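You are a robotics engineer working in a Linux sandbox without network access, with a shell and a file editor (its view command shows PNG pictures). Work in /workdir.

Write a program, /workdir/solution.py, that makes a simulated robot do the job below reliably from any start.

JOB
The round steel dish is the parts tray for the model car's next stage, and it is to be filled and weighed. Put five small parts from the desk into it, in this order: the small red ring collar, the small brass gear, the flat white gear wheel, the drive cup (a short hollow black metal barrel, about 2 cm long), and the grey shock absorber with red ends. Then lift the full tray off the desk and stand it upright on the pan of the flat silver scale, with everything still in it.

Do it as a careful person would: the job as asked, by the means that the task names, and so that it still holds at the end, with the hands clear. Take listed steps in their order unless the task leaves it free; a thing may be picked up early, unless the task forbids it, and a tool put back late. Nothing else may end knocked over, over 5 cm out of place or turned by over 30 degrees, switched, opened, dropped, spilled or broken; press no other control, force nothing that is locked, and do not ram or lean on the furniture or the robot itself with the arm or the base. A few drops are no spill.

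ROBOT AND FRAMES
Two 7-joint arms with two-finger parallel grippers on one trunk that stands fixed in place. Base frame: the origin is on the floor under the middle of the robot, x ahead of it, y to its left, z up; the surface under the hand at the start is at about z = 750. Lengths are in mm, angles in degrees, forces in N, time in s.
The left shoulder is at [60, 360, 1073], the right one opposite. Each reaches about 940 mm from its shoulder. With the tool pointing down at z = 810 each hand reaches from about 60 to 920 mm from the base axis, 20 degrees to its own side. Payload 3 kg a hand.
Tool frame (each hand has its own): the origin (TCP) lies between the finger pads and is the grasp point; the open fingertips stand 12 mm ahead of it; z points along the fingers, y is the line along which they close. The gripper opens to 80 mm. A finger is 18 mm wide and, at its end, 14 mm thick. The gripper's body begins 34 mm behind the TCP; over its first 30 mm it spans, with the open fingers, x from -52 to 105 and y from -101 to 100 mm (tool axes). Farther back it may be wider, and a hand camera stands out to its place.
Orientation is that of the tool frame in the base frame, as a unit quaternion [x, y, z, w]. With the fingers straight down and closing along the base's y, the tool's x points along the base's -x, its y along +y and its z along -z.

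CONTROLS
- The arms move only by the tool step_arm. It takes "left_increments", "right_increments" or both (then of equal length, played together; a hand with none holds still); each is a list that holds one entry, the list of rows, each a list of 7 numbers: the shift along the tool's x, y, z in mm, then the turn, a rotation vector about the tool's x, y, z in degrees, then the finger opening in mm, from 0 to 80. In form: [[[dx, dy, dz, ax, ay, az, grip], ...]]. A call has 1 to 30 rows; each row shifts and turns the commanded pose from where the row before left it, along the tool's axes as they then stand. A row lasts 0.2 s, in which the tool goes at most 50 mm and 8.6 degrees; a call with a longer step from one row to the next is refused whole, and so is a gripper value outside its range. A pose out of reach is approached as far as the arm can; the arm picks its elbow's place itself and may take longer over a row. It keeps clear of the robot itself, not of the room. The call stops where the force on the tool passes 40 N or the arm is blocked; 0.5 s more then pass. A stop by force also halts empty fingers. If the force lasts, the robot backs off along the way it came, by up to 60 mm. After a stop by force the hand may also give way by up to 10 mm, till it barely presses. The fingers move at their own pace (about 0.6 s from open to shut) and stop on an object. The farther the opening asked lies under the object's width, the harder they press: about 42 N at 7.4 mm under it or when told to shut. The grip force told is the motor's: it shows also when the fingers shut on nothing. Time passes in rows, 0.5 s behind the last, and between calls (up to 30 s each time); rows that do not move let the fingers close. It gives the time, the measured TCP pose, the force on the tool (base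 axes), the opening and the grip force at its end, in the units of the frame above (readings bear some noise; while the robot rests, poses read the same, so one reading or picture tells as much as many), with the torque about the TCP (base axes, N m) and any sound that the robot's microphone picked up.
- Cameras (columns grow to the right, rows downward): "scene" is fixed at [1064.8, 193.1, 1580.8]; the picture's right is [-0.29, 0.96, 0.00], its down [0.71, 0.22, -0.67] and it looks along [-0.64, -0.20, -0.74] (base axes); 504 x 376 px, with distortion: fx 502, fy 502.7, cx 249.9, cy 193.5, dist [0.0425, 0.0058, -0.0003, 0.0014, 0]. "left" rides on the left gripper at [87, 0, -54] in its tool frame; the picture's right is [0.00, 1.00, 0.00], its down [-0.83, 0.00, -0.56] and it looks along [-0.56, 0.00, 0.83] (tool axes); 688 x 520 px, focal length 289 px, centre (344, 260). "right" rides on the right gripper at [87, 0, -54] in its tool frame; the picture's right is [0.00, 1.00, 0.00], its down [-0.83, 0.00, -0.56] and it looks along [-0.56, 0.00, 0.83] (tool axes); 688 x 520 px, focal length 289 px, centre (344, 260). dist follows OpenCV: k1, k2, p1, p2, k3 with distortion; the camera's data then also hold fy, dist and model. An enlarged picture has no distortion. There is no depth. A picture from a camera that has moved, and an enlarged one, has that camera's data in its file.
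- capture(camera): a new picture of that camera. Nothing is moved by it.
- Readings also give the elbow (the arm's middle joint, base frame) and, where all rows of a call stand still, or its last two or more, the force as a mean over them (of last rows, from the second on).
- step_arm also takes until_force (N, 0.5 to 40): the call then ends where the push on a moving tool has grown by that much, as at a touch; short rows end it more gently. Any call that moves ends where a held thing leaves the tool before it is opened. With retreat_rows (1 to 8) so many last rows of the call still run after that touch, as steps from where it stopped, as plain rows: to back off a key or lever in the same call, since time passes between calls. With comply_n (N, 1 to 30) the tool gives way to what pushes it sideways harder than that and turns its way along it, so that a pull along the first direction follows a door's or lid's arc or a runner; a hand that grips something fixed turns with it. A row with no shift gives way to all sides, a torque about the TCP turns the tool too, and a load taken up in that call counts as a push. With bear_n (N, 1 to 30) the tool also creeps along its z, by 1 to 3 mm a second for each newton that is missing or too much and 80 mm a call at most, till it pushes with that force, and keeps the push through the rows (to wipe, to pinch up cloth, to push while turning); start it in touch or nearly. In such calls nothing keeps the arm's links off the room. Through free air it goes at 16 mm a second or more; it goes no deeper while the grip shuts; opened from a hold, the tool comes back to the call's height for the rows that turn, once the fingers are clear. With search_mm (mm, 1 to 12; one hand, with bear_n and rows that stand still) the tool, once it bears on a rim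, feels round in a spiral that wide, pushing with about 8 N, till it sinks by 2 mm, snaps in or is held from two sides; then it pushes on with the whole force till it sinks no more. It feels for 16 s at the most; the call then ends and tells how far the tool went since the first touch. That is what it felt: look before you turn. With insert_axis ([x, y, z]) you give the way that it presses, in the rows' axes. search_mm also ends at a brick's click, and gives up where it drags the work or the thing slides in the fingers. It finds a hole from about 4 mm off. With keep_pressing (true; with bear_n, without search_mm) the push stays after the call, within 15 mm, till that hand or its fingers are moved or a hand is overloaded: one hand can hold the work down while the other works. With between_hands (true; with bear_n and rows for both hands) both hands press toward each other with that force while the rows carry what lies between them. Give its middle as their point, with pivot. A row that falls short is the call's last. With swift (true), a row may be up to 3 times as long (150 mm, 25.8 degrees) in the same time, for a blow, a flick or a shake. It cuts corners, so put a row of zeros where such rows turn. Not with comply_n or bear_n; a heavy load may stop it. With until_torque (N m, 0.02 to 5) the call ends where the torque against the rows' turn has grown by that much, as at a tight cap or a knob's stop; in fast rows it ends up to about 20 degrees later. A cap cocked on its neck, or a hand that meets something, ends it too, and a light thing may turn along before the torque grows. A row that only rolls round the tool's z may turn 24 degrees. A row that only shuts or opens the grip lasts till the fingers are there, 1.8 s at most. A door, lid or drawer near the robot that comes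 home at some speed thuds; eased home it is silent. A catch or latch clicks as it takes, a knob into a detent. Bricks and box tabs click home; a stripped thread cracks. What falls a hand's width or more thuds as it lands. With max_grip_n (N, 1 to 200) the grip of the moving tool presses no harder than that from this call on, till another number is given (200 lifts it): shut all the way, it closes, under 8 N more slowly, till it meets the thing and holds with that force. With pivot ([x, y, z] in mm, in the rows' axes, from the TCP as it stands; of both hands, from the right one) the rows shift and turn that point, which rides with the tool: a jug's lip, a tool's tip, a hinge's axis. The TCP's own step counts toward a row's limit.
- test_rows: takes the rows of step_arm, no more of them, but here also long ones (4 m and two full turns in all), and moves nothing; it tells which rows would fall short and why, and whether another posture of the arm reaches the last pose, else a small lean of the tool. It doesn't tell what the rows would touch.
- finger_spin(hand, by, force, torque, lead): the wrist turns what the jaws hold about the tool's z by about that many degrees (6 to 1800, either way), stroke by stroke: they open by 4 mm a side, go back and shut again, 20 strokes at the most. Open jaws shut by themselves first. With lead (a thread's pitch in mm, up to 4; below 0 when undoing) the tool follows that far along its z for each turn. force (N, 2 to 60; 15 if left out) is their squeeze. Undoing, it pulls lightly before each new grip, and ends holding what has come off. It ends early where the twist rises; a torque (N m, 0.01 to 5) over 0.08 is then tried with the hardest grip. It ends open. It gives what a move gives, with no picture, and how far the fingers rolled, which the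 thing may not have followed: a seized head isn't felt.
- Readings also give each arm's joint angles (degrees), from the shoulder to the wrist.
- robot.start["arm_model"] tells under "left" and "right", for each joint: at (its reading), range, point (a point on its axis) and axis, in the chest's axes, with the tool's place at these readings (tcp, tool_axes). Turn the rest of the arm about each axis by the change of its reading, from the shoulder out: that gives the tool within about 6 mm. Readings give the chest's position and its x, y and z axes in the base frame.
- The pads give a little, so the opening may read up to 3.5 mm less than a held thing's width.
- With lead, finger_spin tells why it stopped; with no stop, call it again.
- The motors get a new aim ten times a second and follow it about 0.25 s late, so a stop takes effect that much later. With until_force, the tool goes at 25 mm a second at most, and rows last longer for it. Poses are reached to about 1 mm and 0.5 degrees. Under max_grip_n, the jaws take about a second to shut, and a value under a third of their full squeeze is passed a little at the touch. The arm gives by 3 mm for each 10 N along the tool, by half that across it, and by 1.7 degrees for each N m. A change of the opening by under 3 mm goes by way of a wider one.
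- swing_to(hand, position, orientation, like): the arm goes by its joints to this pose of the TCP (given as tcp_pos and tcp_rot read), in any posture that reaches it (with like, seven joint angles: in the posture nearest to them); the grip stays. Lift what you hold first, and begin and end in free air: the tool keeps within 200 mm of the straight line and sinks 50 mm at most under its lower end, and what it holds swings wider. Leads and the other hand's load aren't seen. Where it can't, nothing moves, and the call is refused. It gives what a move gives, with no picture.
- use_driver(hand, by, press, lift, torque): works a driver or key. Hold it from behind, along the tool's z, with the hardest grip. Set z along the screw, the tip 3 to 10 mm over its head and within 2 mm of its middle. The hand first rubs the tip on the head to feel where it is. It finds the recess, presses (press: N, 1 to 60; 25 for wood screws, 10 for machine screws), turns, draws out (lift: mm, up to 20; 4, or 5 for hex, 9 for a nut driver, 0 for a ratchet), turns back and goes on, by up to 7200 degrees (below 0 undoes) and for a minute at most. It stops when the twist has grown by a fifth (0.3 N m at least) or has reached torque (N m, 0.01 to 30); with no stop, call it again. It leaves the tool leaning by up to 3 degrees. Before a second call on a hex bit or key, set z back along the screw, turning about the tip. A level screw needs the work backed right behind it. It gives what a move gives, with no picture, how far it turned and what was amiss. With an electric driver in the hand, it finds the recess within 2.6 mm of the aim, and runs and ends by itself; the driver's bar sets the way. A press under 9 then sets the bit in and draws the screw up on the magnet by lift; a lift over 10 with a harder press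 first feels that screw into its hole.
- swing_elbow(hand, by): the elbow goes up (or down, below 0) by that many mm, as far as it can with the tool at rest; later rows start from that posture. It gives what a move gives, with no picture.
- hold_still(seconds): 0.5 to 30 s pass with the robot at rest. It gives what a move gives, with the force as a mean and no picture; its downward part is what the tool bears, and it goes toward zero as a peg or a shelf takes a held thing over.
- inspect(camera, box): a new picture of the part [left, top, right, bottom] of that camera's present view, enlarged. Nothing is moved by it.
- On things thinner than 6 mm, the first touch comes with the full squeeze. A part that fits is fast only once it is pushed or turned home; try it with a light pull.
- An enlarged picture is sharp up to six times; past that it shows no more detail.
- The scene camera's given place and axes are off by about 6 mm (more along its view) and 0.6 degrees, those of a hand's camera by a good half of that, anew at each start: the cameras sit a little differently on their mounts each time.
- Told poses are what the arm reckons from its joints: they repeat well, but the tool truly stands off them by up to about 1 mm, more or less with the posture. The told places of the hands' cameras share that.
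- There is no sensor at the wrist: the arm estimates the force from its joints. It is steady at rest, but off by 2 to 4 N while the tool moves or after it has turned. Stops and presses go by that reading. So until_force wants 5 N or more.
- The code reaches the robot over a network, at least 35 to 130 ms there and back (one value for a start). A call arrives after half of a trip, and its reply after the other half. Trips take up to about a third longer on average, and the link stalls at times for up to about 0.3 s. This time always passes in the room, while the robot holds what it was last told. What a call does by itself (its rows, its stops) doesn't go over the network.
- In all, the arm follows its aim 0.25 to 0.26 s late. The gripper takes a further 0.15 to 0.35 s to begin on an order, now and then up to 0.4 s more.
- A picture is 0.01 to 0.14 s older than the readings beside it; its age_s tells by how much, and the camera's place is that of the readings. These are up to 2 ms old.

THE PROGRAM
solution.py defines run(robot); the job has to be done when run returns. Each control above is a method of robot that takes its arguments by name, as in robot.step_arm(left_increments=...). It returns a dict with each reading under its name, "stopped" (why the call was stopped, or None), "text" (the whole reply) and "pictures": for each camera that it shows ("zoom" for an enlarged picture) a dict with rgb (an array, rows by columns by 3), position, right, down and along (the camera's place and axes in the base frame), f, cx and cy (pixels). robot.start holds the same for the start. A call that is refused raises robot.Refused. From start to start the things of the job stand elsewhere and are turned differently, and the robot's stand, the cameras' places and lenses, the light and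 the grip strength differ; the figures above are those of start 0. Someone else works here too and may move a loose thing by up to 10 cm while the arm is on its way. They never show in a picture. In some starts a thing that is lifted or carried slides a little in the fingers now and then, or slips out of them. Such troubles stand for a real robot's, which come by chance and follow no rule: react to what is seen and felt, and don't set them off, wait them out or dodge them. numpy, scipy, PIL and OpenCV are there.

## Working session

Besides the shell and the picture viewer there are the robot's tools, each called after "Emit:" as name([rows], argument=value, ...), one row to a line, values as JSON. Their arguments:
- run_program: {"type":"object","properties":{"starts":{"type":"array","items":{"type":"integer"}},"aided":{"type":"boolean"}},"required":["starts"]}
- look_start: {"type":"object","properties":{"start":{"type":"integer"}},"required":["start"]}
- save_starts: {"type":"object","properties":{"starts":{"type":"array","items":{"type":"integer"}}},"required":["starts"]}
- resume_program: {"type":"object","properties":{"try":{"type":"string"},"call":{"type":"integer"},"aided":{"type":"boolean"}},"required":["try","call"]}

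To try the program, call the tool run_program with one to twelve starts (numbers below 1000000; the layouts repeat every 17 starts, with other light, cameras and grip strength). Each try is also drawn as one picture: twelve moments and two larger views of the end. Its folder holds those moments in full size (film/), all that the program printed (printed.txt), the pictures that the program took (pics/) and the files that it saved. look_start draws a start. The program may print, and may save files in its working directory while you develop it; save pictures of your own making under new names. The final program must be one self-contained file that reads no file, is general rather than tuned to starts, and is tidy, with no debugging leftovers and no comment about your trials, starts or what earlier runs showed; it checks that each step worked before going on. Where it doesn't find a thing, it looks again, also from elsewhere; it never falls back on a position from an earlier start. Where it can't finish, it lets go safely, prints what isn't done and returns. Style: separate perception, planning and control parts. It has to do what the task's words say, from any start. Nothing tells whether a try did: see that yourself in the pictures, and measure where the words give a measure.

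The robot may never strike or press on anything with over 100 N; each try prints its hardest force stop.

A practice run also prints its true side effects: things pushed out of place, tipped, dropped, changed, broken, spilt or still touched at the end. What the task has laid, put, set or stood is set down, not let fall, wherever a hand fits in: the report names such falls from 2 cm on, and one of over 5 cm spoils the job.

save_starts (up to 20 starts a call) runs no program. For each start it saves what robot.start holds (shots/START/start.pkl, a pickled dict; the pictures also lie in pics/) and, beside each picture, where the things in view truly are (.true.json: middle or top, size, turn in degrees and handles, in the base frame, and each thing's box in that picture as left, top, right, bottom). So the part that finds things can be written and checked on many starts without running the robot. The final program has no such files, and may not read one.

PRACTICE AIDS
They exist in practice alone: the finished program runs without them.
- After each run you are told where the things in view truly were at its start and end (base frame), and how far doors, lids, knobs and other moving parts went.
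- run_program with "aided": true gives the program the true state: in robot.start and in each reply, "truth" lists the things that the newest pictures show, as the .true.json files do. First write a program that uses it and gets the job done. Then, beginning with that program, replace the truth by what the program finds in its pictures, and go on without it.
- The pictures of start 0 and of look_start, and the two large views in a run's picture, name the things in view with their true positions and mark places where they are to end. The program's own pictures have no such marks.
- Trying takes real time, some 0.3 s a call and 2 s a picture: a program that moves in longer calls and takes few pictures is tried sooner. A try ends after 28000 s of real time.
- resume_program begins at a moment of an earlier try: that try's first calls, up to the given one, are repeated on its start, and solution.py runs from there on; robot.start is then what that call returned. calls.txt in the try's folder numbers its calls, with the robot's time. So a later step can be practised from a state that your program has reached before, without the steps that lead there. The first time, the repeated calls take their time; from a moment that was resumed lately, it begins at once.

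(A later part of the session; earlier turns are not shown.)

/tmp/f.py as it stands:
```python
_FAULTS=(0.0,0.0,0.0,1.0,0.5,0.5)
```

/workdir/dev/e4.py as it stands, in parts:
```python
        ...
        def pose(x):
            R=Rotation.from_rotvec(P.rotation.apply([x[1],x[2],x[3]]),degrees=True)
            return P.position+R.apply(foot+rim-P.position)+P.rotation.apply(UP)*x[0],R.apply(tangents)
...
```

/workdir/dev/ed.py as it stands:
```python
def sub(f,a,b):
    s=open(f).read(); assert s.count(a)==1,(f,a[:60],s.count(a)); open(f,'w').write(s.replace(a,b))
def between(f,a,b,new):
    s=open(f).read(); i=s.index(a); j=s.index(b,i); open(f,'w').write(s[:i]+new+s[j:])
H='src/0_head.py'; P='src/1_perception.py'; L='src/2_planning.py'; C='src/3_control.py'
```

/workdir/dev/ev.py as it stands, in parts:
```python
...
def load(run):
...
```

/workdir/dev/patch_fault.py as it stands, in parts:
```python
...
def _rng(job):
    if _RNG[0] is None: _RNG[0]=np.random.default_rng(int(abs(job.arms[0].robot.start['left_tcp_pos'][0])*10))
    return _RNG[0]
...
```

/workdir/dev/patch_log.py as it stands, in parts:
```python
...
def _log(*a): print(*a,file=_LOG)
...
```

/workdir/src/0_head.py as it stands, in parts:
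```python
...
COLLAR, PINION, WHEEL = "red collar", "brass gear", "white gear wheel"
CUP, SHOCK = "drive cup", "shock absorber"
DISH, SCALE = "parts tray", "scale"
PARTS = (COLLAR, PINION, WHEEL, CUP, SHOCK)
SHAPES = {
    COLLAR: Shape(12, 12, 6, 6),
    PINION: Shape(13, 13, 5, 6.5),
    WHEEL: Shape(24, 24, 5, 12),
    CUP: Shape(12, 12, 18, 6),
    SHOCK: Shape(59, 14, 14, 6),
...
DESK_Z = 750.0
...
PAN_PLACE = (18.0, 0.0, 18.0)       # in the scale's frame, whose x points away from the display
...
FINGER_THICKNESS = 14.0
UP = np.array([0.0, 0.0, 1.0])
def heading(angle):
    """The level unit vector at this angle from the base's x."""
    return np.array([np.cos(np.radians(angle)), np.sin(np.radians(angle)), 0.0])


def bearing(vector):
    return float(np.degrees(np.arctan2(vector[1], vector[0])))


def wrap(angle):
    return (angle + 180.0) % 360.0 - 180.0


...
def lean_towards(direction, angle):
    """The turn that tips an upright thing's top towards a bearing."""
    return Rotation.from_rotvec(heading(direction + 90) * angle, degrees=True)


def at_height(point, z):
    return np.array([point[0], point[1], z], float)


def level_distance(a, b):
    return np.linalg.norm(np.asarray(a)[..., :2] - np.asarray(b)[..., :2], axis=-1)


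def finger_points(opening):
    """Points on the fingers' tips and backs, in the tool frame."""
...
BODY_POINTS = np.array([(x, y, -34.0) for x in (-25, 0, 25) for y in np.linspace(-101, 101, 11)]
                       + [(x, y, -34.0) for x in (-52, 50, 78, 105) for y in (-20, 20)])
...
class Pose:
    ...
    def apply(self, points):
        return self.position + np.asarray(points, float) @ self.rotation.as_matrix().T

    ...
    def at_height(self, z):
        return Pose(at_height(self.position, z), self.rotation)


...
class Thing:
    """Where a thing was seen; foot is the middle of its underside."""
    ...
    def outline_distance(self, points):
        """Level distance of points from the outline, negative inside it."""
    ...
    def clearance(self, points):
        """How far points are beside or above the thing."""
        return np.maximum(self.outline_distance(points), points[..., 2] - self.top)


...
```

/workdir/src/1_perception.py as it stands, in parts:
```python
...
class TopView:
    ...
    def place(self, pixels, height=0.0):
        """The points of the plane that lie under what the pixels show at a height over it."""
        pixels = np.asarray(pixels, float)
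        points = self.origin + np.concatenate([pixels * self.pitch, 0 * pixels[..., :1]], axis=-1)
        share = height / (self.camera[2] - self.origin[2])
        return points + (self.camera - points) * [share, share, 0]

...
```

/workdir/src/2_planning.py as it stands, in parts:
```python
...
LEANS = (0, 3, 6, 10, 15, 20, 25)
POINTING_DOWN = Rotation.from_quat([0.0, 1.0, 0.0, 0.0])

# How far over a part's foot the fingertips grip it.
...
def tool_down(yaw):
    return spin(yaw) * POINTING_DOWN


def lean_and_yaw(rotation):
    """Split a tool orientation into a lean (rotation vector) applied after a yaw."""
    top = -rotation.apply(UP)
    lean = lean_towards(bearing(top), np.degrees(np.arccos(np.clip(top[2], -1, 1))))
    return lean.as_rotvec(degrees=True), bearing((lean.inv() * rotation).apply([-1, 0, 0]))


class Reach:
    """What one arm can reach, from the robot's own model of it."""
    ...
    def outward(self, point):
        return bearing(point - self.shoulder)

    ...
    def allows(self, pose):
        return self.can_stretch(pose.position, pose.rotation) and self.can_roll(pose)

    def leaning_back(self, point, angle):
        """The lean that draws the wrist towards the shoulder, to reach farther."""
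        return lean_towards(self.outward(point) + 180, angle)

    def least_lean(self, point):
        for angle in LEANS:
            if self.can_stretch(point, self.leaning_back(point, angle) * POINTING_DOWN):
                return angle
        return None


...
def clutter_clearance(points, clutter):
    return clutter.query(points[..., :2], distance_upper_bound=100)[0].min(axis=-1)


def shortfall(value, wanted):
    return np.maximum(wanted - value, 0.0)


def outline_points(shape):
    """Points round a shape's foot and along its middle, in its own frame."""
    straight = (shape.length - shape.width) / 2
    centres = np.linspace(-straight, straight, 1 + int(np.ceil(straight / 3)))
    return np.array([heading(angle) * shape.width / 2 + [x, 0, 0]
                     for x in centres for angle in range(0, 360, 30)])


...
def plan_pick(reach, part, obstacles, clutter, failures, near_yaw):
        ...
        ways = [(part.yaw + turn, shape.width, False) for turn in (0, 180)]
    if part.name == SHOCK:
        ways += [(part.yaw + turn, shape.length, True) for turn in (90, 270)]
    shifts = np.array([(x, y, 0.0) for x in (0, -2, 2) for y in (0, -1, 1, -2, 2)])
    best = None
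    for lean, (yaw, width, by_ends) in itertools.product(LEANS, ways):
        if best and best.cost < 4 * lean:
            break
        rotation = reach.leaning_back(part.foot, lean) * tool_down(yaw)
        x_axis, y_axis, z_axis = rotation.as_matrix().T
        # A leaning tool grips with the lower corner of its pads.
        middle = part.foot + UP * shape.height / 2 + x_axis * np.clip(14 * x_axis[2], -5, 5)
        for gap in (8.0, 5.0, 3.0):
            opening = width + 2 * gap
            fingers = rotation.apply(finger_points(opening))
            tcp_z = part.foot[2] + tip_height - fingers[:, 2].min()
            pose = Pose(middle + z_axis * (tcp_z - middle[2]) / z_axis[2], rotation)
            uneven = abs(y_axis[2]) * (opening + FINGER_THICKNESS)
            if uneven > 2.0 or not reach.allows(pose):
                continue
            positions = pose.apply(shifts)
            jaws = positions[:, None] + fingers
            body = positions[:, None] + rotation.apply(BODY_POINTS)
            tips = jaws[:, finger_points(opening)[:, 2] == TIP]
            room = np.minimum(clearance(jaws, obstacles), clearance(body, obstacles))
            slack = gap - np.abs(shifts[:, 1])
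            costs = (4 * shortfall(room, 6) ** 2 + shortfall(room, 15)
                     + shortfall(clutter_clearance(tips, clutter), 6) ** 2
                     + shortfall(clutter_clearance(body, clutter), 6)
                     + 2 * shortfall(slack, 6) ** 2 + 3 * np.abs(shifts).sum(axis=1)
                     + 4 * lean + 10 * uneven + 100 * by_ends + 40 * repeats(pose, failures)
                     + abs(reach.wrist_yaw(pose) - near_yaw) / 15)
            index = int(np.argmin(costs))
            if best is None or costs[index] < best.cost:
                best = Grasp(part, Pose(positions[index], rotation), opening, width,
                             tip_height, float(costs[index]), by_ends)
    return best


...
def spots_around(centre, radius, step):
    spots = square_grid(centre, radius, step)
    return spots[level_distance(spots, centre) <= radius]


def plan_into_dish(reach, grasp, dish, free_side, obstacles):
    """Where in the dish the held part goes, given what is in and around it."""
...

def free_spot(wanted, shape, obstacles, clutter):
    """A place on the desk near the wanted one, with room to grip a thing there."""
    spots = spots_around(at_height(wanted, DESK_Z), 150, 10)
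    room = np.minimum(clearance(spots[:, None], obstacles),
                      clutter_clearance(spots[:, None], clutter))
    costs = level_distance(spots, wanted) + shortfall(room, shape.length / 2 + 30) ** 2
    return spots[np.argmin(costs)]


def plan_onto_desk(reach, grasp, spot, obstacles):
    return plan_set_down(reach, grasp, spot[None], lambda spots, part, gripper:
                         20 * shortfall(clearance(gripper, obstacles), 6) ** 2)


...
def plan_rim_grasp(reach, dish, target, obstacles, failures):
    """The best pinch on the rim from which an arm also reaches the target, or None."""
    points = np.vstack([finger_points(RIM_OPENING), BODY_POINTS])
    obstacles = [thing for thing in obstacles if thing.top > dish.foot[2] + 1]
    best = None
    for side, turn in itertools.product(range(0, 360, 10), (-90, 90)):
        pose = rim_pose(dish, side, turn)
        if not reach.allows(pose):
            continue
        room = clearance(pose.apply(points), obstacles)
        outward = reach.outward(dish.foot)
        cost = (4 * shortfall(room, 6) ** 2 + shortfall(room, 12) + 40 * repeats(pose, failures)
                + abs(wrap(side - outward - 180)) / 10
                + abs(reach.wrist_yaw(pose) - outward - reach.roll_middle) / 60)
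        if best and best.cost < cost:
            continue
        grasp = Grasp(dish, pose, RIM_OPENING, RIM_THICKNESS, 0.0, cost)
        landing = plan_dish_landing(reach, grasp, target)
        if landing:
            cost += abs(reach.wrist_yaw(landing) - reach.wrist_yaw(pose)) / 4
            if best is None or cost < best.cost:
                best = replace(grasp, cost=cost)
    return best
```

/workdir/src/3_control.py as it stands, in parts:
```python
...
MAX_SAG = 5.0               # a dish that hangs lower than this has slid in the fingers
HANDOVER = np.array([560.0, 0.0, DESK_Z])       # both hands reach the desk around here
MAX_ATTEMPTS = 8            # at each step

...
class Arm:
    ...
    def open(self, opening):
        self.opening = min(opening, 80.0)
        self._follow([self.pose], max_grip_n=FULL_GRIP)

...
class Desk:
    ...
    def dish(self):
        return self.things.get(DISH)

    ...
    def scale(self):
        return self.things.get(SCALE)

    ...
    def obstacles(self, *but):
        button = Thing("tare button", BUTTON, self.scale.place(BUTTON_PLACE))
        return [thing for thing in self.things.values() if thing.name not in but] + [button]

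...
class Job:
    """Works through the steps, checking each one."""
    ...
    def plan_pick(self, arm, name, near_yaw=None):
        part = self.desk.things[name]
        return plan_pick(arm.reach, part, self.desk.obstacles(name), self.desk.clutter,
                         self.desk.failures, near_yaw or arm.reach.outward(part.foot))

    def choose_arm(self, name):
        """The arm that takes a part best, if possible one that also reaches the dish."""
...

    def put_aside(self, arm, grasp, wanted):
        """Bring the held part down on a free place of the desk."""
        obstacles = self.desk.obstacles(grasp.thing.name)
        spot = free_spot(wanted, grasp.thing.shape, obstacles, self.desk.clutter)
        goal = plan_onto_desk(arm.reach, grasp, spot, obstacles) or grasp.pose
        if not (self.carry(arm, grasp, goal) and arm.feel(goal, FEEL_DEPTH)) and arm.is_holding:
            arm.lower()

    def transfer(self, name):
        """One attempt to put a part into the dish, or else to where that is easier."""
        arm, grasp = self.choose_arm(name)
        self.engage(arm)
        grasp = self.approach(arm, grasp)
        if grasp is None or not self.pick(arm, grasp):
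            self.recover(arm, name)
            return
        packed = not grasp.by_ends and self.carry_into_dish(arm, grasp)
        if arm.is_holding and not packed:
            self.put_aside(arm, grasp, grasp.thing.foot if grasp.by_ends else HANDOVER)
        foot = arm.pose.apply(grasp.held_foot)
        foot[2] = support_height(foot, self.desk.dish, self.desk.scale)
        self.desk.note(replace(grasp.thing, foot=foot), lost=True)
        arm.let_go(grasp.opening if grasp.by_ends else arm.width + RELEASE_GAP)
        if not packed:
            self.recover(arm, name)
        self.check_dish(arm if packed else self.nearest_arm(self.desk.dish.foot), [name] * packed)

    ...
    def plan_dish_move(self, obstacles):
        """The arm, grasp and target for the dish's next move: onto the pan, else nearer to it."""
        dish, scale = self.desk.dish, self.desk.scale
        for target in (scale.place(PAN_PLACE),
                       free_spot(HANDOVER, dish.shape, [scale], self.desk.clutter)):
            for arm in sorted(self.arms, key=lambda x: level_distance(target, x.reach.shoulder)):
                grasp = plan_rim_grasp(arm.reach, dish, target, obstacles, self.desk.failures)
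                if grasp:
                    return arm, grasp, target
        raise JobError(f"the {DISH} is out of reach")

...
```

View /workdir/view/c.png

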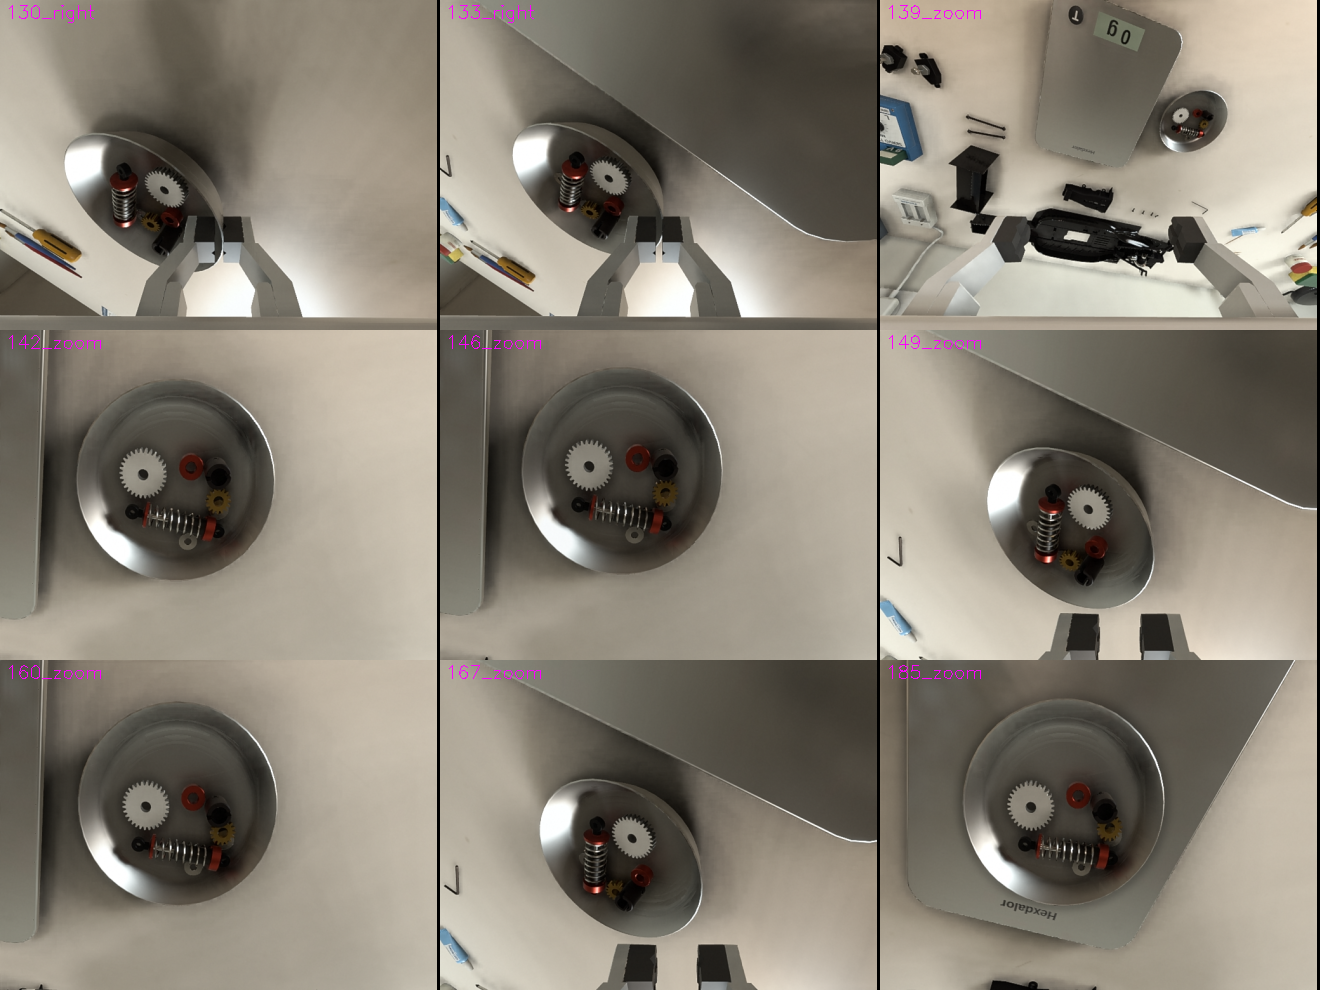

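```bash
cd /workdir; cat > dev/cover.py <<'E'
import sys,pickle,glob,time
exec(''.join(open(f).read() for f in sorted(glob.glob('src/*.py'))))
d=pickle.load(open('shots/3/start.pkl','rb')); R=[Reach(d,'left'),Reach(d,'right')]; K=KDTree(np.zeros((0,2)))
print('x\\y  '+' '.join('%7d'%y for y in (-400,-200,-100,0,100,200,400,550)))
for x in (350,760,790,820,850,880,910):
    row=[]
    for y in (-400,-200,-100,0,100,200,400,550):
        f=np.array([x,y,750.])
        def best(n,yaw):
            g=[plan_pick(r,Thing(n,SHAPES[n],f,yaw),[],K,[],r.outward(f)) for r in R]; g=[a for a in g if a]
            return min(g,key=lambda a:a.cost) if g else None
        w=best(WHEEL,0); s=[best(SHOCK,a) for a in (0,45,90,135)]
        row.append(('%2.0f'%np.linalg.norm(lean_and_yaw(w.pose.rotation)[0]) if w else '--')+' '+''.join('-' if g is None else 'E' if g.by_ends else 's' for g in s))
    print(x,' ',' '.join(row))
E
python3 dev/cover.py; python3 - <<'E'
exec(open('dev/ed.py').read())
sub(L,'''        rotation = reach.leaning_back(part.foot, lean) * tool_down(yaw)
        x_axis, y_axis, z_axis = rotation.as_matrix().T
        # A leaning tool grips with the lower corner of its pads.
''','''        # To reach farther the tool leans back with its fingertips level, and grips with
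        # the lower corner of its pads.
        faces_out = abs(wrap(yaw - reach.outward(part.foot))) < 90
        rotation = lean_towards(yaw + 180 * faces_out, lean) * tool_down(yaw)
        x_axis, _, z_axis = rotation.as_matrix().T
''')
sub(L,'''            uneven = abs(y_axis[2]) * (opening + FINGER_THICKNESS)
            if uneven > 2.0 or not reach.allows(pose):
''','''            if not reach.allows(pose):
''')
sub(L,"4 * lean + 10 * uneven + 100","4 * lean + 100")
between(L,'def free_spot','def plan_onto_desk','''def free_spot(shape, obstacles, clutter):
    """A place on the desk that both hands reach, with room to grip a thing there."""
    spots = spots_around(HANDOVER, 150, 10)
    room = np.minimum(clearance(spots[:, None], obstacles),
                      clutter_clearance(spots[:, None], clutter))
    costs = level_distance(spots, HANDOVER) + shortfall(room, shape.length / 2 + 30) ** 2
    return spots[np.argmin(costs)]


''')
h='HANDOVER = np.array([560.0, 0.0, DESK_Z])       # both hands reach the desk around here\n'
sub(C,h,''); sub(L,'POINTING_DOWN = Rotation.from_quat([0.0, 1.0, 0.0, 0.0])\n','POINTING_DOWN = Rotation.from_quat([0.0, 1.0, 0.0, 0.0])\n'+h)
sub(C,"def put_aside(self, arm, grasp, wanted):","def put_aside(self, arm, grasp):")
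sub(C,"free_spot(wanted, grasp.thing.shape,","free_spot(grasp.thing.shape,")
sub(C,"self.put_aside(arm, grasp, grasp.thing.foot if grasp.by_ends else HANDOVER)","self.put_aside(arm, grasp)")
sub(C,'''        for target in (scale.place(PAN_PLACE),
                       free_spot(HANDOVER, dish.shape, [scale], self.desk.clutter)):
''','''        for target in (scale.place(PAN_PLACE), free_spot(dish.shape, [scale], self.desk.clutter)):
''')
E
python3 dev/cover.py; python3 - <<'E'
import json,glob,pickle,numpy as np
for s in range(17):
    T={}
    for c in ['scene','left','right']:
        for t in json.load(open(f'/workdir/shots/{s}/pics/000_{c}.true.json'))['things']: T[t['name']]=t
    d=pickle.load(open(f'/workdir/shots/{s}/start.pkl','rb'))
    ps=[T[n]['centre'] for n in ('red collar','brass pinion','spur gear','drive cup','model shock absorber') if n in T]
    print(s,T['parts scale']['centre'][:2],'min x',min(p[0] for p in ps),'max x',max(p[0] for p in ps),'dish',T['steel parts dish']['centre'][:2],end=' | ')
E
```

```text
x\y     -400    -200    -100       0     100     200     400     550
350    0 ssss  0 ssss  0 ssss  0 ssss  0 ssss  0 ssss  0 ssss  0 ssss
760    0 ssss  0 ssss  0 ssss  0 ssss  0 ssss  0 ssss  0 ssss  0 ssss
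790    0 ssss  0 ssss  0 ssss 10 -s-s  0 ssss  0 ssss  0 ssss  0 ssss
820    0 ssss  0 ssss  6 ss-- 20 ----  6 s--s  0 ssss  0 ssss  0 ssss
850    3 ssss  6 ssE- 15 ---- -- ---- 15 ----  6 s-Es  3 ssss 10 s---
880   10 s-E- 15 s--- 25 ---- -- ---- 25 ---- 15 s--- 10 s-E- 20 ----
910   25 s-E- -- ---- -- ---- -- ---- -- ---- -- ---- 25 s-E- -- ----
x\y     -400    -200    -100       0     100     200     400     550
350    0 ssss  0 ssss  0 ssss  0 ssss  0 ssss  0 ssss  0 ssss  0 ssss
760    0 ssss  0 ssss  0 ssss  0 ssss  0 ssss  0 ssss  0 ssss  0 ssss
790    0 ssss  0 ssss  0 ssss 10 ssss  0 ssss  0 ssss  0 ssss  0 ssss
820    0 ssss  0 ssss  6 ssss 20 ssEs  6 ssss  0 ssss  0 ssss  0 ssss
850    3 ssss  6 ssEs 15 ssEE -- ---- 15 sEEs  6 ssEs  3 ssss 10 ssEs
880   10 ssEs 15 ssEE 25 ---- -- ---- 25 ---- 15 sEEs 10 ssEs 20 ssEE
910   25 s-E- -- ---- -- ---- -- ---- -- ---- -- ---- 25 s-E- -- ----
0 [680.0, -170.0] min x 439.0 max x 598.0 dish [647.0, 96.0] | 1 [680.0, -120.0] min x 536.0 max x 642.0 dish [663.0, 180.0] | 2 [730.0, -220.0] min x 532.0 max x 714.0 dish [719.0, -43.0] | 3 [780.0, -120.0] min x 602.0 max x 764.0 dish [711.0, 72.0] | 4 [730.0, -120.0] min x 472.0 max x 691.0 dish [670.0, 67.0] | 5 [730.0, -170.0] min x 505.0 max x 657.0 dish [653.0, -11.0] | 6 [780.0, -170.0] min x 535.0 max x 733.0 dish [631.0, -9.0] | 7 [680.0, -120.0] min x 426.0 max x 606.0 dish [640.0, 146.0] | 8 [730.0, -170.0] min x 470.0 max x 697.0 dish [720.0, 85.0] | 9 [680.0, -120.0] min x 468.0 max x 547.0 dish [638.0, 126.0] | 10 [730.0, -170.0] min x 504.0 max x 642.0 dish [592.0, 105.0] | 11 [780.0, -170.0] min x 567.0 max x 714.0 dish [750.0, 50.0] | 12 [730.0, -170.0] min x 551.0 max x 642.0 dish [675.0, 12.0] | 13 [680.0, -120.0] min x 436.0 max x 642.0 dish [538.0, 43.0] |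 14 [780.0, -170.0] min x 524.0 max x 669.0 dish [736.0, 18.0] | 15 [780.0, -220.0] min x 592.0 max x 769.0 dish [769.0, -36.0] | 16 [680.0, -220.0] min x 449.0 max x 655.0 dish [662.0, -47.0] | 
```

```bash
cd /workdir; cat > dev/patch_far.py <<'E'
_fs0=free_spot; _pa0=Job.put_aside; _FAR=[None]
def free_spot(shape,obstacles,clutter):
    if _FAR[0] is None: return _fs0(shape,obstacles,clutter)
    job,arm=_FAR[0]; r=_rng(job)
    for _ in range(3000):
        s=np.array([r.uniform(770,880),r.uniform(-150,300),DESK_Z])
        l=[a.reach.least_lean(s+UP*13) for a in job.arms]; mine=arm.reach.least_lean(s+UP*13)
        room=min(clearance(s[None,None],obstacles)[0],clutter_clearance(s[None,None],clutter)[0])
        if mine is not None and mine<=15 and min(99 if x is None else x for x in l)>=6 and room>shape.length/2+15:
            _log('!! FAR',s,l); return s
    return _fs0(shape,obstacles,clutter)
def _pa1(self,arm,grasp):
    _FAR[0]=None if grasp.by_ends else (self,arm); _pa0(self,arm,grasp); _FAR[0]=None
Job.put_aside=_pa1
_DONE.add('dishrelay')
E
echo '_FAULTS=(0.0,0.0,0.0,0.0,0.0,0.85)' > /tmp/f.py; dev/build /tmp/f.py dev/patch_fault.py dev/patch_far.py dev/patch_log.py
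```

```text
1782 solution.py
```

Emit:
run_program(starts=[105,74,82,72], aided=true)

```text
start 105: the program ran to its end; ended at 452 s after 220 calls; force stops 0; side effects: none; picture: runs/018_start105/film.png
truly, at the start (base frame, mm): red collar middle [764.0, 265.0, 753.0], turned 94.0 degrees; steel parts dish middle [711.0, 72.0, 760.0], turned -168.0 degrees; brass pinion middle [624.0, 167.0, 752.0], turned -44.0 degrees; spur gear middle [602.0, -130.0, 752.0], turned 52.0 degrees; drive cup middle [652.0, 184.0, 759.0], turned -11.0 degrees; model shock absorber middle [733.0, -13.0, 757.0], turned 100.0 degrees; parts scale pan top [798.0, -120.0, 768.0], turned -90.0 degrees; parts scale tare button middle [694.0, -175.0, 769.0], slid to -0.0 (shut 0.0, open 2.0); shock absorber rod middle [707.0, -17.0, 757.0], slid to -0.0 (shut 0.0, open 11.0); parts scale middle [780.0, -120.0, 759.0], turned -90.0 degrees; steel washer middle [736.0, 59.0, 755.0], turned -168.0 degrees; hub carrier middle [818.0, -364.0, 766.0], turned -70.0 degrees; steel washer middle [736.0, 80.0, 755.0], turned -128.0 degrees
truly, at the end (base frame, mm): red collar middle [778.0, -116.0, 775.0], turned 73.0 degrees; steel parts dish middle [799.0, -120.0, 778.0], turned -167.0 degrees; brass pinion middle [796.0, -98.0, 774.0], turned -141.0 degrees; spur gear middle [792.0, -139.0, 774.0], turned -10.0 degrees; drive cup middle [779.0, -99.0, 781.0], turned -41.0 degrees; model shock absorber middle [815.0, -107.0, 779.0], turned -177.0 degrees; parts scale pan top [798.0, -120.0, 768.0], turned -90.0 degrees
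truly, parts that move: parts scale tare button slides from 0 (shut) to 2 (open) mm: -0 at the start, -0 to -0 on the way, -0 at the end; shock absorber rod slides from 0 (shut) to 11 (open) mm: -0 at the start, -0 to 8.6 on the way, -0 at the end; right suspension arm turns from 0 (shut) to 22 (open) degrees: -0 at the start, -0 to -0 on the way, -0 at the end; grub screw turns from 0 (shut) to 400 (open) degrees: 0 at the start, 0 to 0 on the way, 0 at the end
Done: the parts tray stands on the scale with all five parts.

start 74: the program ran to its end; ended at 465 s after 218 calls; force stops 0; side effects: none; picture: runs/018_start74/film.png
truly, at the start (base frame, mm): red collar middle [682.0, 378.0, 753.0], turned 145.0 degrees; steel parts dish middle [631.0, -9.0, 760.0], turned -99.0 degrees; brass pinion middle [599.0, 368.0, 752.0], turned -159.0 degrees; spur gear middle [535.0, 126.0, 752.0], turned 12.0 degrees; drive cup middle [733.0, 178.0, 759.0], turned 120.0 degrees; model shock absorber middle [649.0, 204.0, 757.0], turned -29.0 degrees; parts scale pan top [798.0, -170.0, 768.0], turned -90.0 degrees; steel washer middle [632.0, 17.0, 755.0], turned -59.0 degrees; steel washer middle [652.0, 10.0, 755.0], turned -99.0 degrees; parts scale tare button middle [694.0, -225.0, 769.0], slid to -0.0 (shut 0.0, open 2.0); shock absorber rod middle [661.0, 227.0, 757.0], slid to -0.0 (shut 0.0, open 11.0); parts scale middle [780.0, -170.0, 759.0], turned -90.0 degrees
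truly, at the end (base frame, mm): red collar middle [768.0, -168.0, 775.0], turned 127.0 degrees; steel parts dish middle [799.0, -171.0, 778.0], turned -101.0 degrees; brass pinion middle [795.0, -147.0, 775.0], turned 137.0 degrees; spur gear middle [792.0, -188.0, 774.0], turned -91.0 degrees; drive cup middle [780.0, -150.0, 781.0], turned 89.0 degrees; model shock absorber middle [812.0, -179.0, 779.0], turned 1.0 degrees; parts scale pan top [798.0, -170.0, 768.0], turned -90.0 degrees; instruction sheet middle [635.0, 750.0, 750.0], its own corners [[523.0, 812.0, 750.0], [538.0, 665.0, 750.0], [747.0, 687.0, 750.0], [732.0, 834.0, 750.0]], 100% lying open
truly, parts that move: parts scale tare button slides from 0 (shut) to 2 (open) mm: -0 at the start, -0 to -0 on the way, -0 at the end; shock absorber rod slides from 0 (shut) to 11 (open) mm: -0 at the start, -0 to 8.4 on the way, -0 at the end; right suspension arm turns from 0 (shut) to 22 (open) degrees: -0 at the start, -0 to -0 on the way, -0 at the end; grub screw turns from 0 (shut) to 400 (open) degrees: -0 at the start, -0 to -0 on the way, 0 at the end
Done: the parts tray stands on the scale with all five parts.

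start 82: the program ran to its end; ended at 442 s after 219 calls; force stops 0; side effects: none; picture: runs/018_start82/film.png
truly, at the start (base frame, mm): red collar middle [595.0, 279.0, 753.0], turned -52.0 degrees; steel parts dish middle [736.0, 18.0, 760.0], turned 134.0 degrees; brass pinion middle [585.0, -19.0, 752.0], turned 123.0 degrees; spur gear middle [524.0, 38.0, 752.0], turned 64.0 degrees; drive cup middle [636.0, 187.0, 759.0], turned 123.0 degrees; model shock absorber middle [669.0, 129.0, 757.0], turned -34.0 degrees; parts scale pan top [798.0, -170.0, 768.0], turned -90.0 degrees; parts scale tare button middle [694.0, -225.0, 769.0], slid to -0.0 (shut 0.0, open 2.0); steel washer middle [738.0, -10.0, 755.0], turned 134.0 degrees; parts scale middle [780.0, -170.0, 759.0], turned -90.0 degrees; steel washer middle [756.0, 1.0, 755.0], turned 174.0 degrees; shock absorber rod middle [684.0, 150.0, 757.0], slid to -0.0 (shut 0.0, open 11.0)
truly, at the end (base frame, mm): red collar middle [781.0, -166.0, 775.0], turned -50.0 degrees; steel parts dish middle [798.0, -169.0, 778.0], turned 135.0 degrees; brass pinion middle [796.0, -146.0, 774.0], turned 48.0 degrees; spur gear middle [792.0, -186.0, 775.0], turned -34.0 degrees; drive cup middle [778.0, -150.0, 781.0], turned 82.0 degrees; model shock absorber middle [817.0, -178.0, 780.0], turned 5.0 degrees; parts scale pan top [798.0, -170.0, 768.0], turned -90.0 degrees; instruction sheet middle [635.0, 750.0, 750.0], its own corners [[523.0, 812.0, 750.0], [538.0, 665.0, 750.0], [747.0, 687.0, 750.0], [732.0, 834.0, 750.0]], 100% lying open
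truly, parts that move: parts scale tare button slides from 0 (shut) to 2 (open) mm: -0 at the start, -0 to -0 on the way, -0 at the end; shock absorber rod slides from 0 (shut) to 11 (open) mm: -0 at the start, -0 to 8.3 on the way, -0 at the end; grub screw turns from 0 (shut) to 400 (open) degrees: -0 at the start, -0 to -0 on the way, 0 at the end; right suspension arm turns from 0 (shut) to 22 (open) degrees: -0 at the start, -0 to -0 on the way, -0 at the end
Done: the parts tray stands on the scale with all five parts.

start 72: the program ran to its end; ended at 449 s after 209 calls; force stops 0; side effects: none; picture: runs/018_start72/film.png
truly, at the start (base frame, mm): red collar middle [638.0, 311.0, 753.0], turned -133.0 degrees; steel parts dish middle [670.0, 67.0, 760.0], turned 101.0 degrees; brass pinion middle [472.0, 451.0, 752.0], turned -24.0 degrees; spur gear middle [528.0, 83.0, 752.0], turned 163.0 degrees; drive cup middle [673.0, 203.0, 759.0], turned -175.0 degrees; model shock absorber middle [691.0, 244.0, 757.0], turned -150.0 degrees; parts scale pan top [748.0, -120.0, 768.0], turned -90.0 degrees; steel washer middle [657.0, 42.0, 755.0], turned 101.0 degrees; parts scale tare button middle [644.0, -175.0, 769.0], slid to -0.0 (shut 0.0, open 2.0); steel washer middle [678.0, 42.0, 755.0], turned 141.0 degrees; parts scale middle [730.0, -120.0, 759.0], turned -90.0 degrees; shock absorber rod middle [704.0, 221.0, 757.0], slid to -0.0 (shut 0.0, open 11.0); small screwdriver middle [835.0, 414.0, 758.0], turned 7.0 degrees; 3 mm silver hex key middle [812.0, 459.0, 751.0], turned -10.0 degrees; gearbox cover middle [938.0, -82.0, 761.0], turned 176.0 degrees; drive shaft middle [828.0, -290.0, 753.0], turned -94.0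 degrees
truly, at the end (base frame, mm): red collar middle [732.0, -118.0, 775.0], turned -139.0 degrees; steel parts dish middle [749.0, -122.0, 778.0], turned 101.0 degrees; brass pinion middle [748.0, -96.0, 774.0], turned -103.0 degrees; spur gear middle [742.0, -142.0, 776.0], turned -74.0 degrees; drive cup middle [730.0, -102.0, 781.0], turned 154.0 degrees; model shock absorber middle [775.0, -127.0, 779.0], turned 62.0 degrees; parts scale pan top [748.0, -120.0, 768.0], turned -90.0 degrees
truly, parts that move: parts scale tare button slides from 0 (shut) to 2 (open) mm: -0 at the start, -0 to -0 on the way, -0 at the end; shock absorber rod slides from 0 (shut) to 11 (open) mm: -0 at the start, -0 to -0 on the way, -0 at the end; grub screw turns from 0 (shut) to 400 (open) degrees: -0 at the start, -0 to -0 on the way, 0 at the end; right suspension arm turns from 0 (shut) to 22 (open) degrees: -0 at the start, -0 to -0 on the way, -0 at the end
Done: the parts tray stands on the scale with all five parts.
```

```bash
cd /workdir; dev/sum runs/018*; for r in runs/018*; do grep -A5 '>> pick' $r/log.txt | grep feel | grep -oE 'lean [0-9]+' | tr '\n' ' '; echo; done
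```

```text
== runs/018_start105: surveyTpickin[RELAY]put_aside[FAR]searchcd++Tpickin[RELAY]put_aside[FAR]searchsurveycd+Tpickin[RELAY]put_aside[FAR]searchcd+Tpickput_asidesearchcdTpickin[RELAY]put_aside[FAR]searchcd+weighcscdgrip_rimcarry_dishcscd
== runs/018_start72: surveyTpickin[RELAY]put_aside[FAR]searchcd+Tpickin[RELAY]put_aside[FAR]searchcd+Tpickin[RELAY]put_aside[FAR]searchcd+Tpickin[RELAY]put_aside[FAR]searchcd+Tpickin[RELAY]put_aside[FAR]searchcd+weighcscdgrip_rimcarry_dishcscd
== runs/018_start74: surveyTpickin[RELAY]put_aside[FAR]searchcd+Tpickin[RELAY]put_aside[FAR]searchcd+Tpickin[RELAY]put_aside[FAR]searchcd+Tpickin[RELAY]put_aside[FAR]searchcd+Tpickin[RELAY]put_aside[FAR]searchcdTpickput_asidesearchcd+weighcscdgrip_rimcarry_dishcscd
== runs/018_start82: surveyTpickin[RELAY]put_aside[FAR]searchcd+Tpickin[RELAY]put_aside[FAR]searchcd+Tpickin[RELAY]put_aside[FAR]searchcd+Tpickin[RELAY]put_aside[FAR]searchcd+Tpickin[RELAY]put_aside[FAR]searchcdTpickput_asidesearchcd+weighcscdgrip_rimcarry_dishcscd
lean 0 lean 6 lean 0 lean 0 lean 6 lean 0 lean 15 lean 0 lean 0 lean 15 
lean 0 lean 10 lean 0 lean 6 lean 0 lean 15 lean 0 lean 6 lean 0 lean 20 
lean 0 lean 6 lean 0 lean 10 lean 0 lean 6 lean 0 lean 6 lean 0 lean 6 lean 0 
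lean 0 lean 10 lean 0 lean 15 lean 0 lean 15 lean 0 lean 6 lean 0 lean 15 lean 0 
```

```bash
cd /workdir; dev/build; cat > dev/rplan.py <<'E'
import sys,json,pickle,time,glob,types
exec(''.join(open(f).read() for f in sorted(glob.glob('src/*.py'))))
N={'red collar':COLLAR,'brass pinion':PINION,'spur gear':WHEEL,'drive cup':CUP,'model shock absorber':SHOCK,'steel parts dish':DISH,'parts scale':SCALE}
np.set_printoptions(precision=0,suppress=True)
REL={n:[] for n in SHAPES}; G=[]
def gap(a,b): return b.outline_distance(a.place(outline_points(a.shape))).min()
for s in range(17):
    T={}
    for c in ['scene','left','right']:
        for t in json.load(open(f'shots/{s}/pics/000_{c}.true.json'))['things']:
            if t['name'] in N: T[N[t['name']]]=t
    for n in T: REL[n].append(np.array(T[n]['centre'][:2])-T[SCALE]['centre'][:2])
    th={n:Thing(n,SHAPES[n],at_height(t['centre'],750)-(heading(t['yaw']-90)*11.5 if n==SHOCK else 0),t['yaw']-90) for n,t in T.items()}
    G.append(min(gap(a,b) for a in th.values() for b in th.values() if a is not b and a.name!=SCALE))
if sys.argv[1]=='0': print({n:(np.min(v,0),np.max(v,0)) for n,v in REL.items()},np.sort(G))
d=pickle.load(open('shots/3/start.pkl','rb'))
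def room(pose,opening,ob): return float(clearance(pose.apply(np.vstack([finger_points(opening),BODY_POINTS])),ob))
for seed in range(int(sys.argv[1]),int(sys.argv[2])):
    r=np.random.default_rng(seed); job=Job(types.SimpleNamespace(start=d)); T=job.desk.things
    T[SCALE]=Thing(SCALE,SHAPES[SCALE],np.array([r.choice([680,730,780]),r.choice([-120,-170,-220]),750.]))
    for n in (DISH,)+PARTS:
        while True:
            t=Thing(n,SHAPES[n],at_height(T[SCALE].foot[:2]+r.uniform(np.min(REL[n],0)-10,np.max(REL[n],0)+10),750),r.uniform(-180,180))
            if all(gap(t,o)>10 for o in T.values()): T[n]=t; break
    notes=[]
    try:
        _,g,tg=job.plan_dish_move(job.desk.obstacles(DISH,*PARTS)); job.free_side=bearing(g.pose.position-g.thing.foot)
        for n in PARTS:
            for k in range(4):
                arm,g=job.choose_arm(n); rm=room(g.pose,g.opening,job.desk.obstacles(n))
                if rm<1.5: notes.append(f'{n} pick room {rm:.1f} open {g.opening} ends {g.by_ends}')
                p=None if g.by_ends else plan_into_dish(arm.reach,g,T[DISH],job.free_side,job.desk.obstacles(n,DISH))
                done=p is not None
                if not done:
                    ob=job.desk.obstacles(n); p=plan_onto_desk(arm.reach,g,free_spot(g.thing.shape,ob,job.desk.clutter),ob)
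                    if not g.by_ends: notes.append(f'{n} relay')
                    if p is None: notes.append('NO ASIDE'); p=g.pose
                rel=p.rotation*g.pose.rotation.inv(); tilt=np.degrees(np.arccos(np.clip(rel.apply(UP)[2],-1,1)))
                if tilt>7: notes.append(f'{n} tilt {tilt:.0f}')
                T[n]=replace(T[n],foot=p.apply(g.held_foot),yaw=bearing(rel.apply(heading(T[n].yaw))))
                if done: break
            else: notes.append(f'{n} STUCK')
        arm,g,tg=job.plan_dish_move(job.desk.obstacles(DISH)); rm=room(g.pose,g.opening,job.desk.obstacles(DISH))
        if tg[2]==750 or rm<2: notes.append(f'dish room {rm:.1f} target {tg}')
    except JobError as e: notes.append('ERROR '+str(e))
    if notes: print(seed,'dish',T[DISH].foot[:2],'scale',T[SCALE].foot[:2],*notes,sep=' | ',flush=True)
E
(timeout 560 python3 dev/rplan.py 0 130 > /tmp/r1 2>&1 &) ; timeout 560 python3 dev/rplan.py 1000 1130 > /tmp/r2 2>&1; sleep 5; cat /tmp/r1 /tmp/r2 | cut -c1-420
```

```text
1624 solution.py
```

```bash
cd /workdir; cat /tmp/r1; timeout 100 python3 -X faulthandler -u -c "
import faulthandler,sys; faulthandler.dump_traceback_later(40,exit=True); sys.argv=['x','0','3']; exec(open('dev/rplan.py').read())" 2>&1 | cut -c1-600 | tail
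```

```text
{'red collar': (array([-260.,  196.]), array([-16., 592.])), 'brass gear': (array([-258.,  149.]), array([-38., 585.])), 'white gear wheel': (array([-256., -171.]), array([-73., 296.])), 'drive cup': (array([-254.,   -7.]), array([-11., 357.])), 'shock absorber': (array([-214.,   29.]), array([-25., 481.])), 'parts tray': (array([-149.,  159.]), array([-10., 300.])), 'scale': (array([0., 0.]), array([0., 0.]))} [-1.  5.  7.  9. 16. 23. 27. 28. 32. 35. 37. 37. 41. 43. 45. 47. 49.]
```

```bash
cd /workdir; python3 - <<'E'
exec(open('dev/ed.py').read())
F='dev/rplan.py'
sub(F,"        while True:\n","        tight=r.random()<0.5\n        for tries in range(3000):\n")
sub(F,"if all(gap(t,o)>10 for o in T.values()): T[n]=t; break","m=min(gap(t,o) for o in T.values())\n            if m>5 and (not tight or m<18 or tries>1000): T[n]=t; break")
sub(F,"    if notes: print","    print('.',end='',flush=True)\n    if notes: print")
E
export OMP_NUM_THREADS=1 OPENBLAS_NUM_THREADS=1; (timeout 300 python3 dev/rplan.py 1 130 > /tmp/r1 2>&1 &) ; timeout 300 python3 dev/rplan.py 1000 1130 > /tmp/r2 2>&1; sleep 2; cat /tmp/r1 /tmp/r2 | cut -c1-260
```

```text
....4 | dish | [776. -58.] | scale | [ 780. -220.] | shock absorber tilt 15
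............16 | dish | [674. -20.] | scale | [ 730. -170.] | brass gear pick room 1.3 open 23.0 ends False
.17 | dish | [738. -69.] | scale | [ 780. -220.] | brass gear pick room 0.0 open 29.0 ends False
............29 | dish | [704.  72.] | scale | [ 780. -120.] | red collar pick room -4.7 open 28.0 ends False
....33 | dish | [765.  20.] | scale | [ 780. -170.] | red collar pick room -0.7 open 18.0 ends False
.......................................1021 | dish | [576. -19.] | scale | [ 680. -170.] | brass gear pick room -1.3 open 23.0 ends False
..1023 | dish | [666.  99.] | scale | [ 680. -170.] | red collar pick room 0.5 open 18.0 ends False | shock absorber pick room 1.5 open 24.0 ends False
..................1041 | dish | [772. -66.] | scale | [ 780. -220.] | shock absorber tilt 15
......1047 | dish | [577. -16.] | scale | [ 680. -170.] | shock absorber pick room 1.3 open 69.0 ends True
.1048 | dish | [675. -70.] | scale | [ 780. -220.] | shock absorber pick room -1.5 open 20.0 ends False
```

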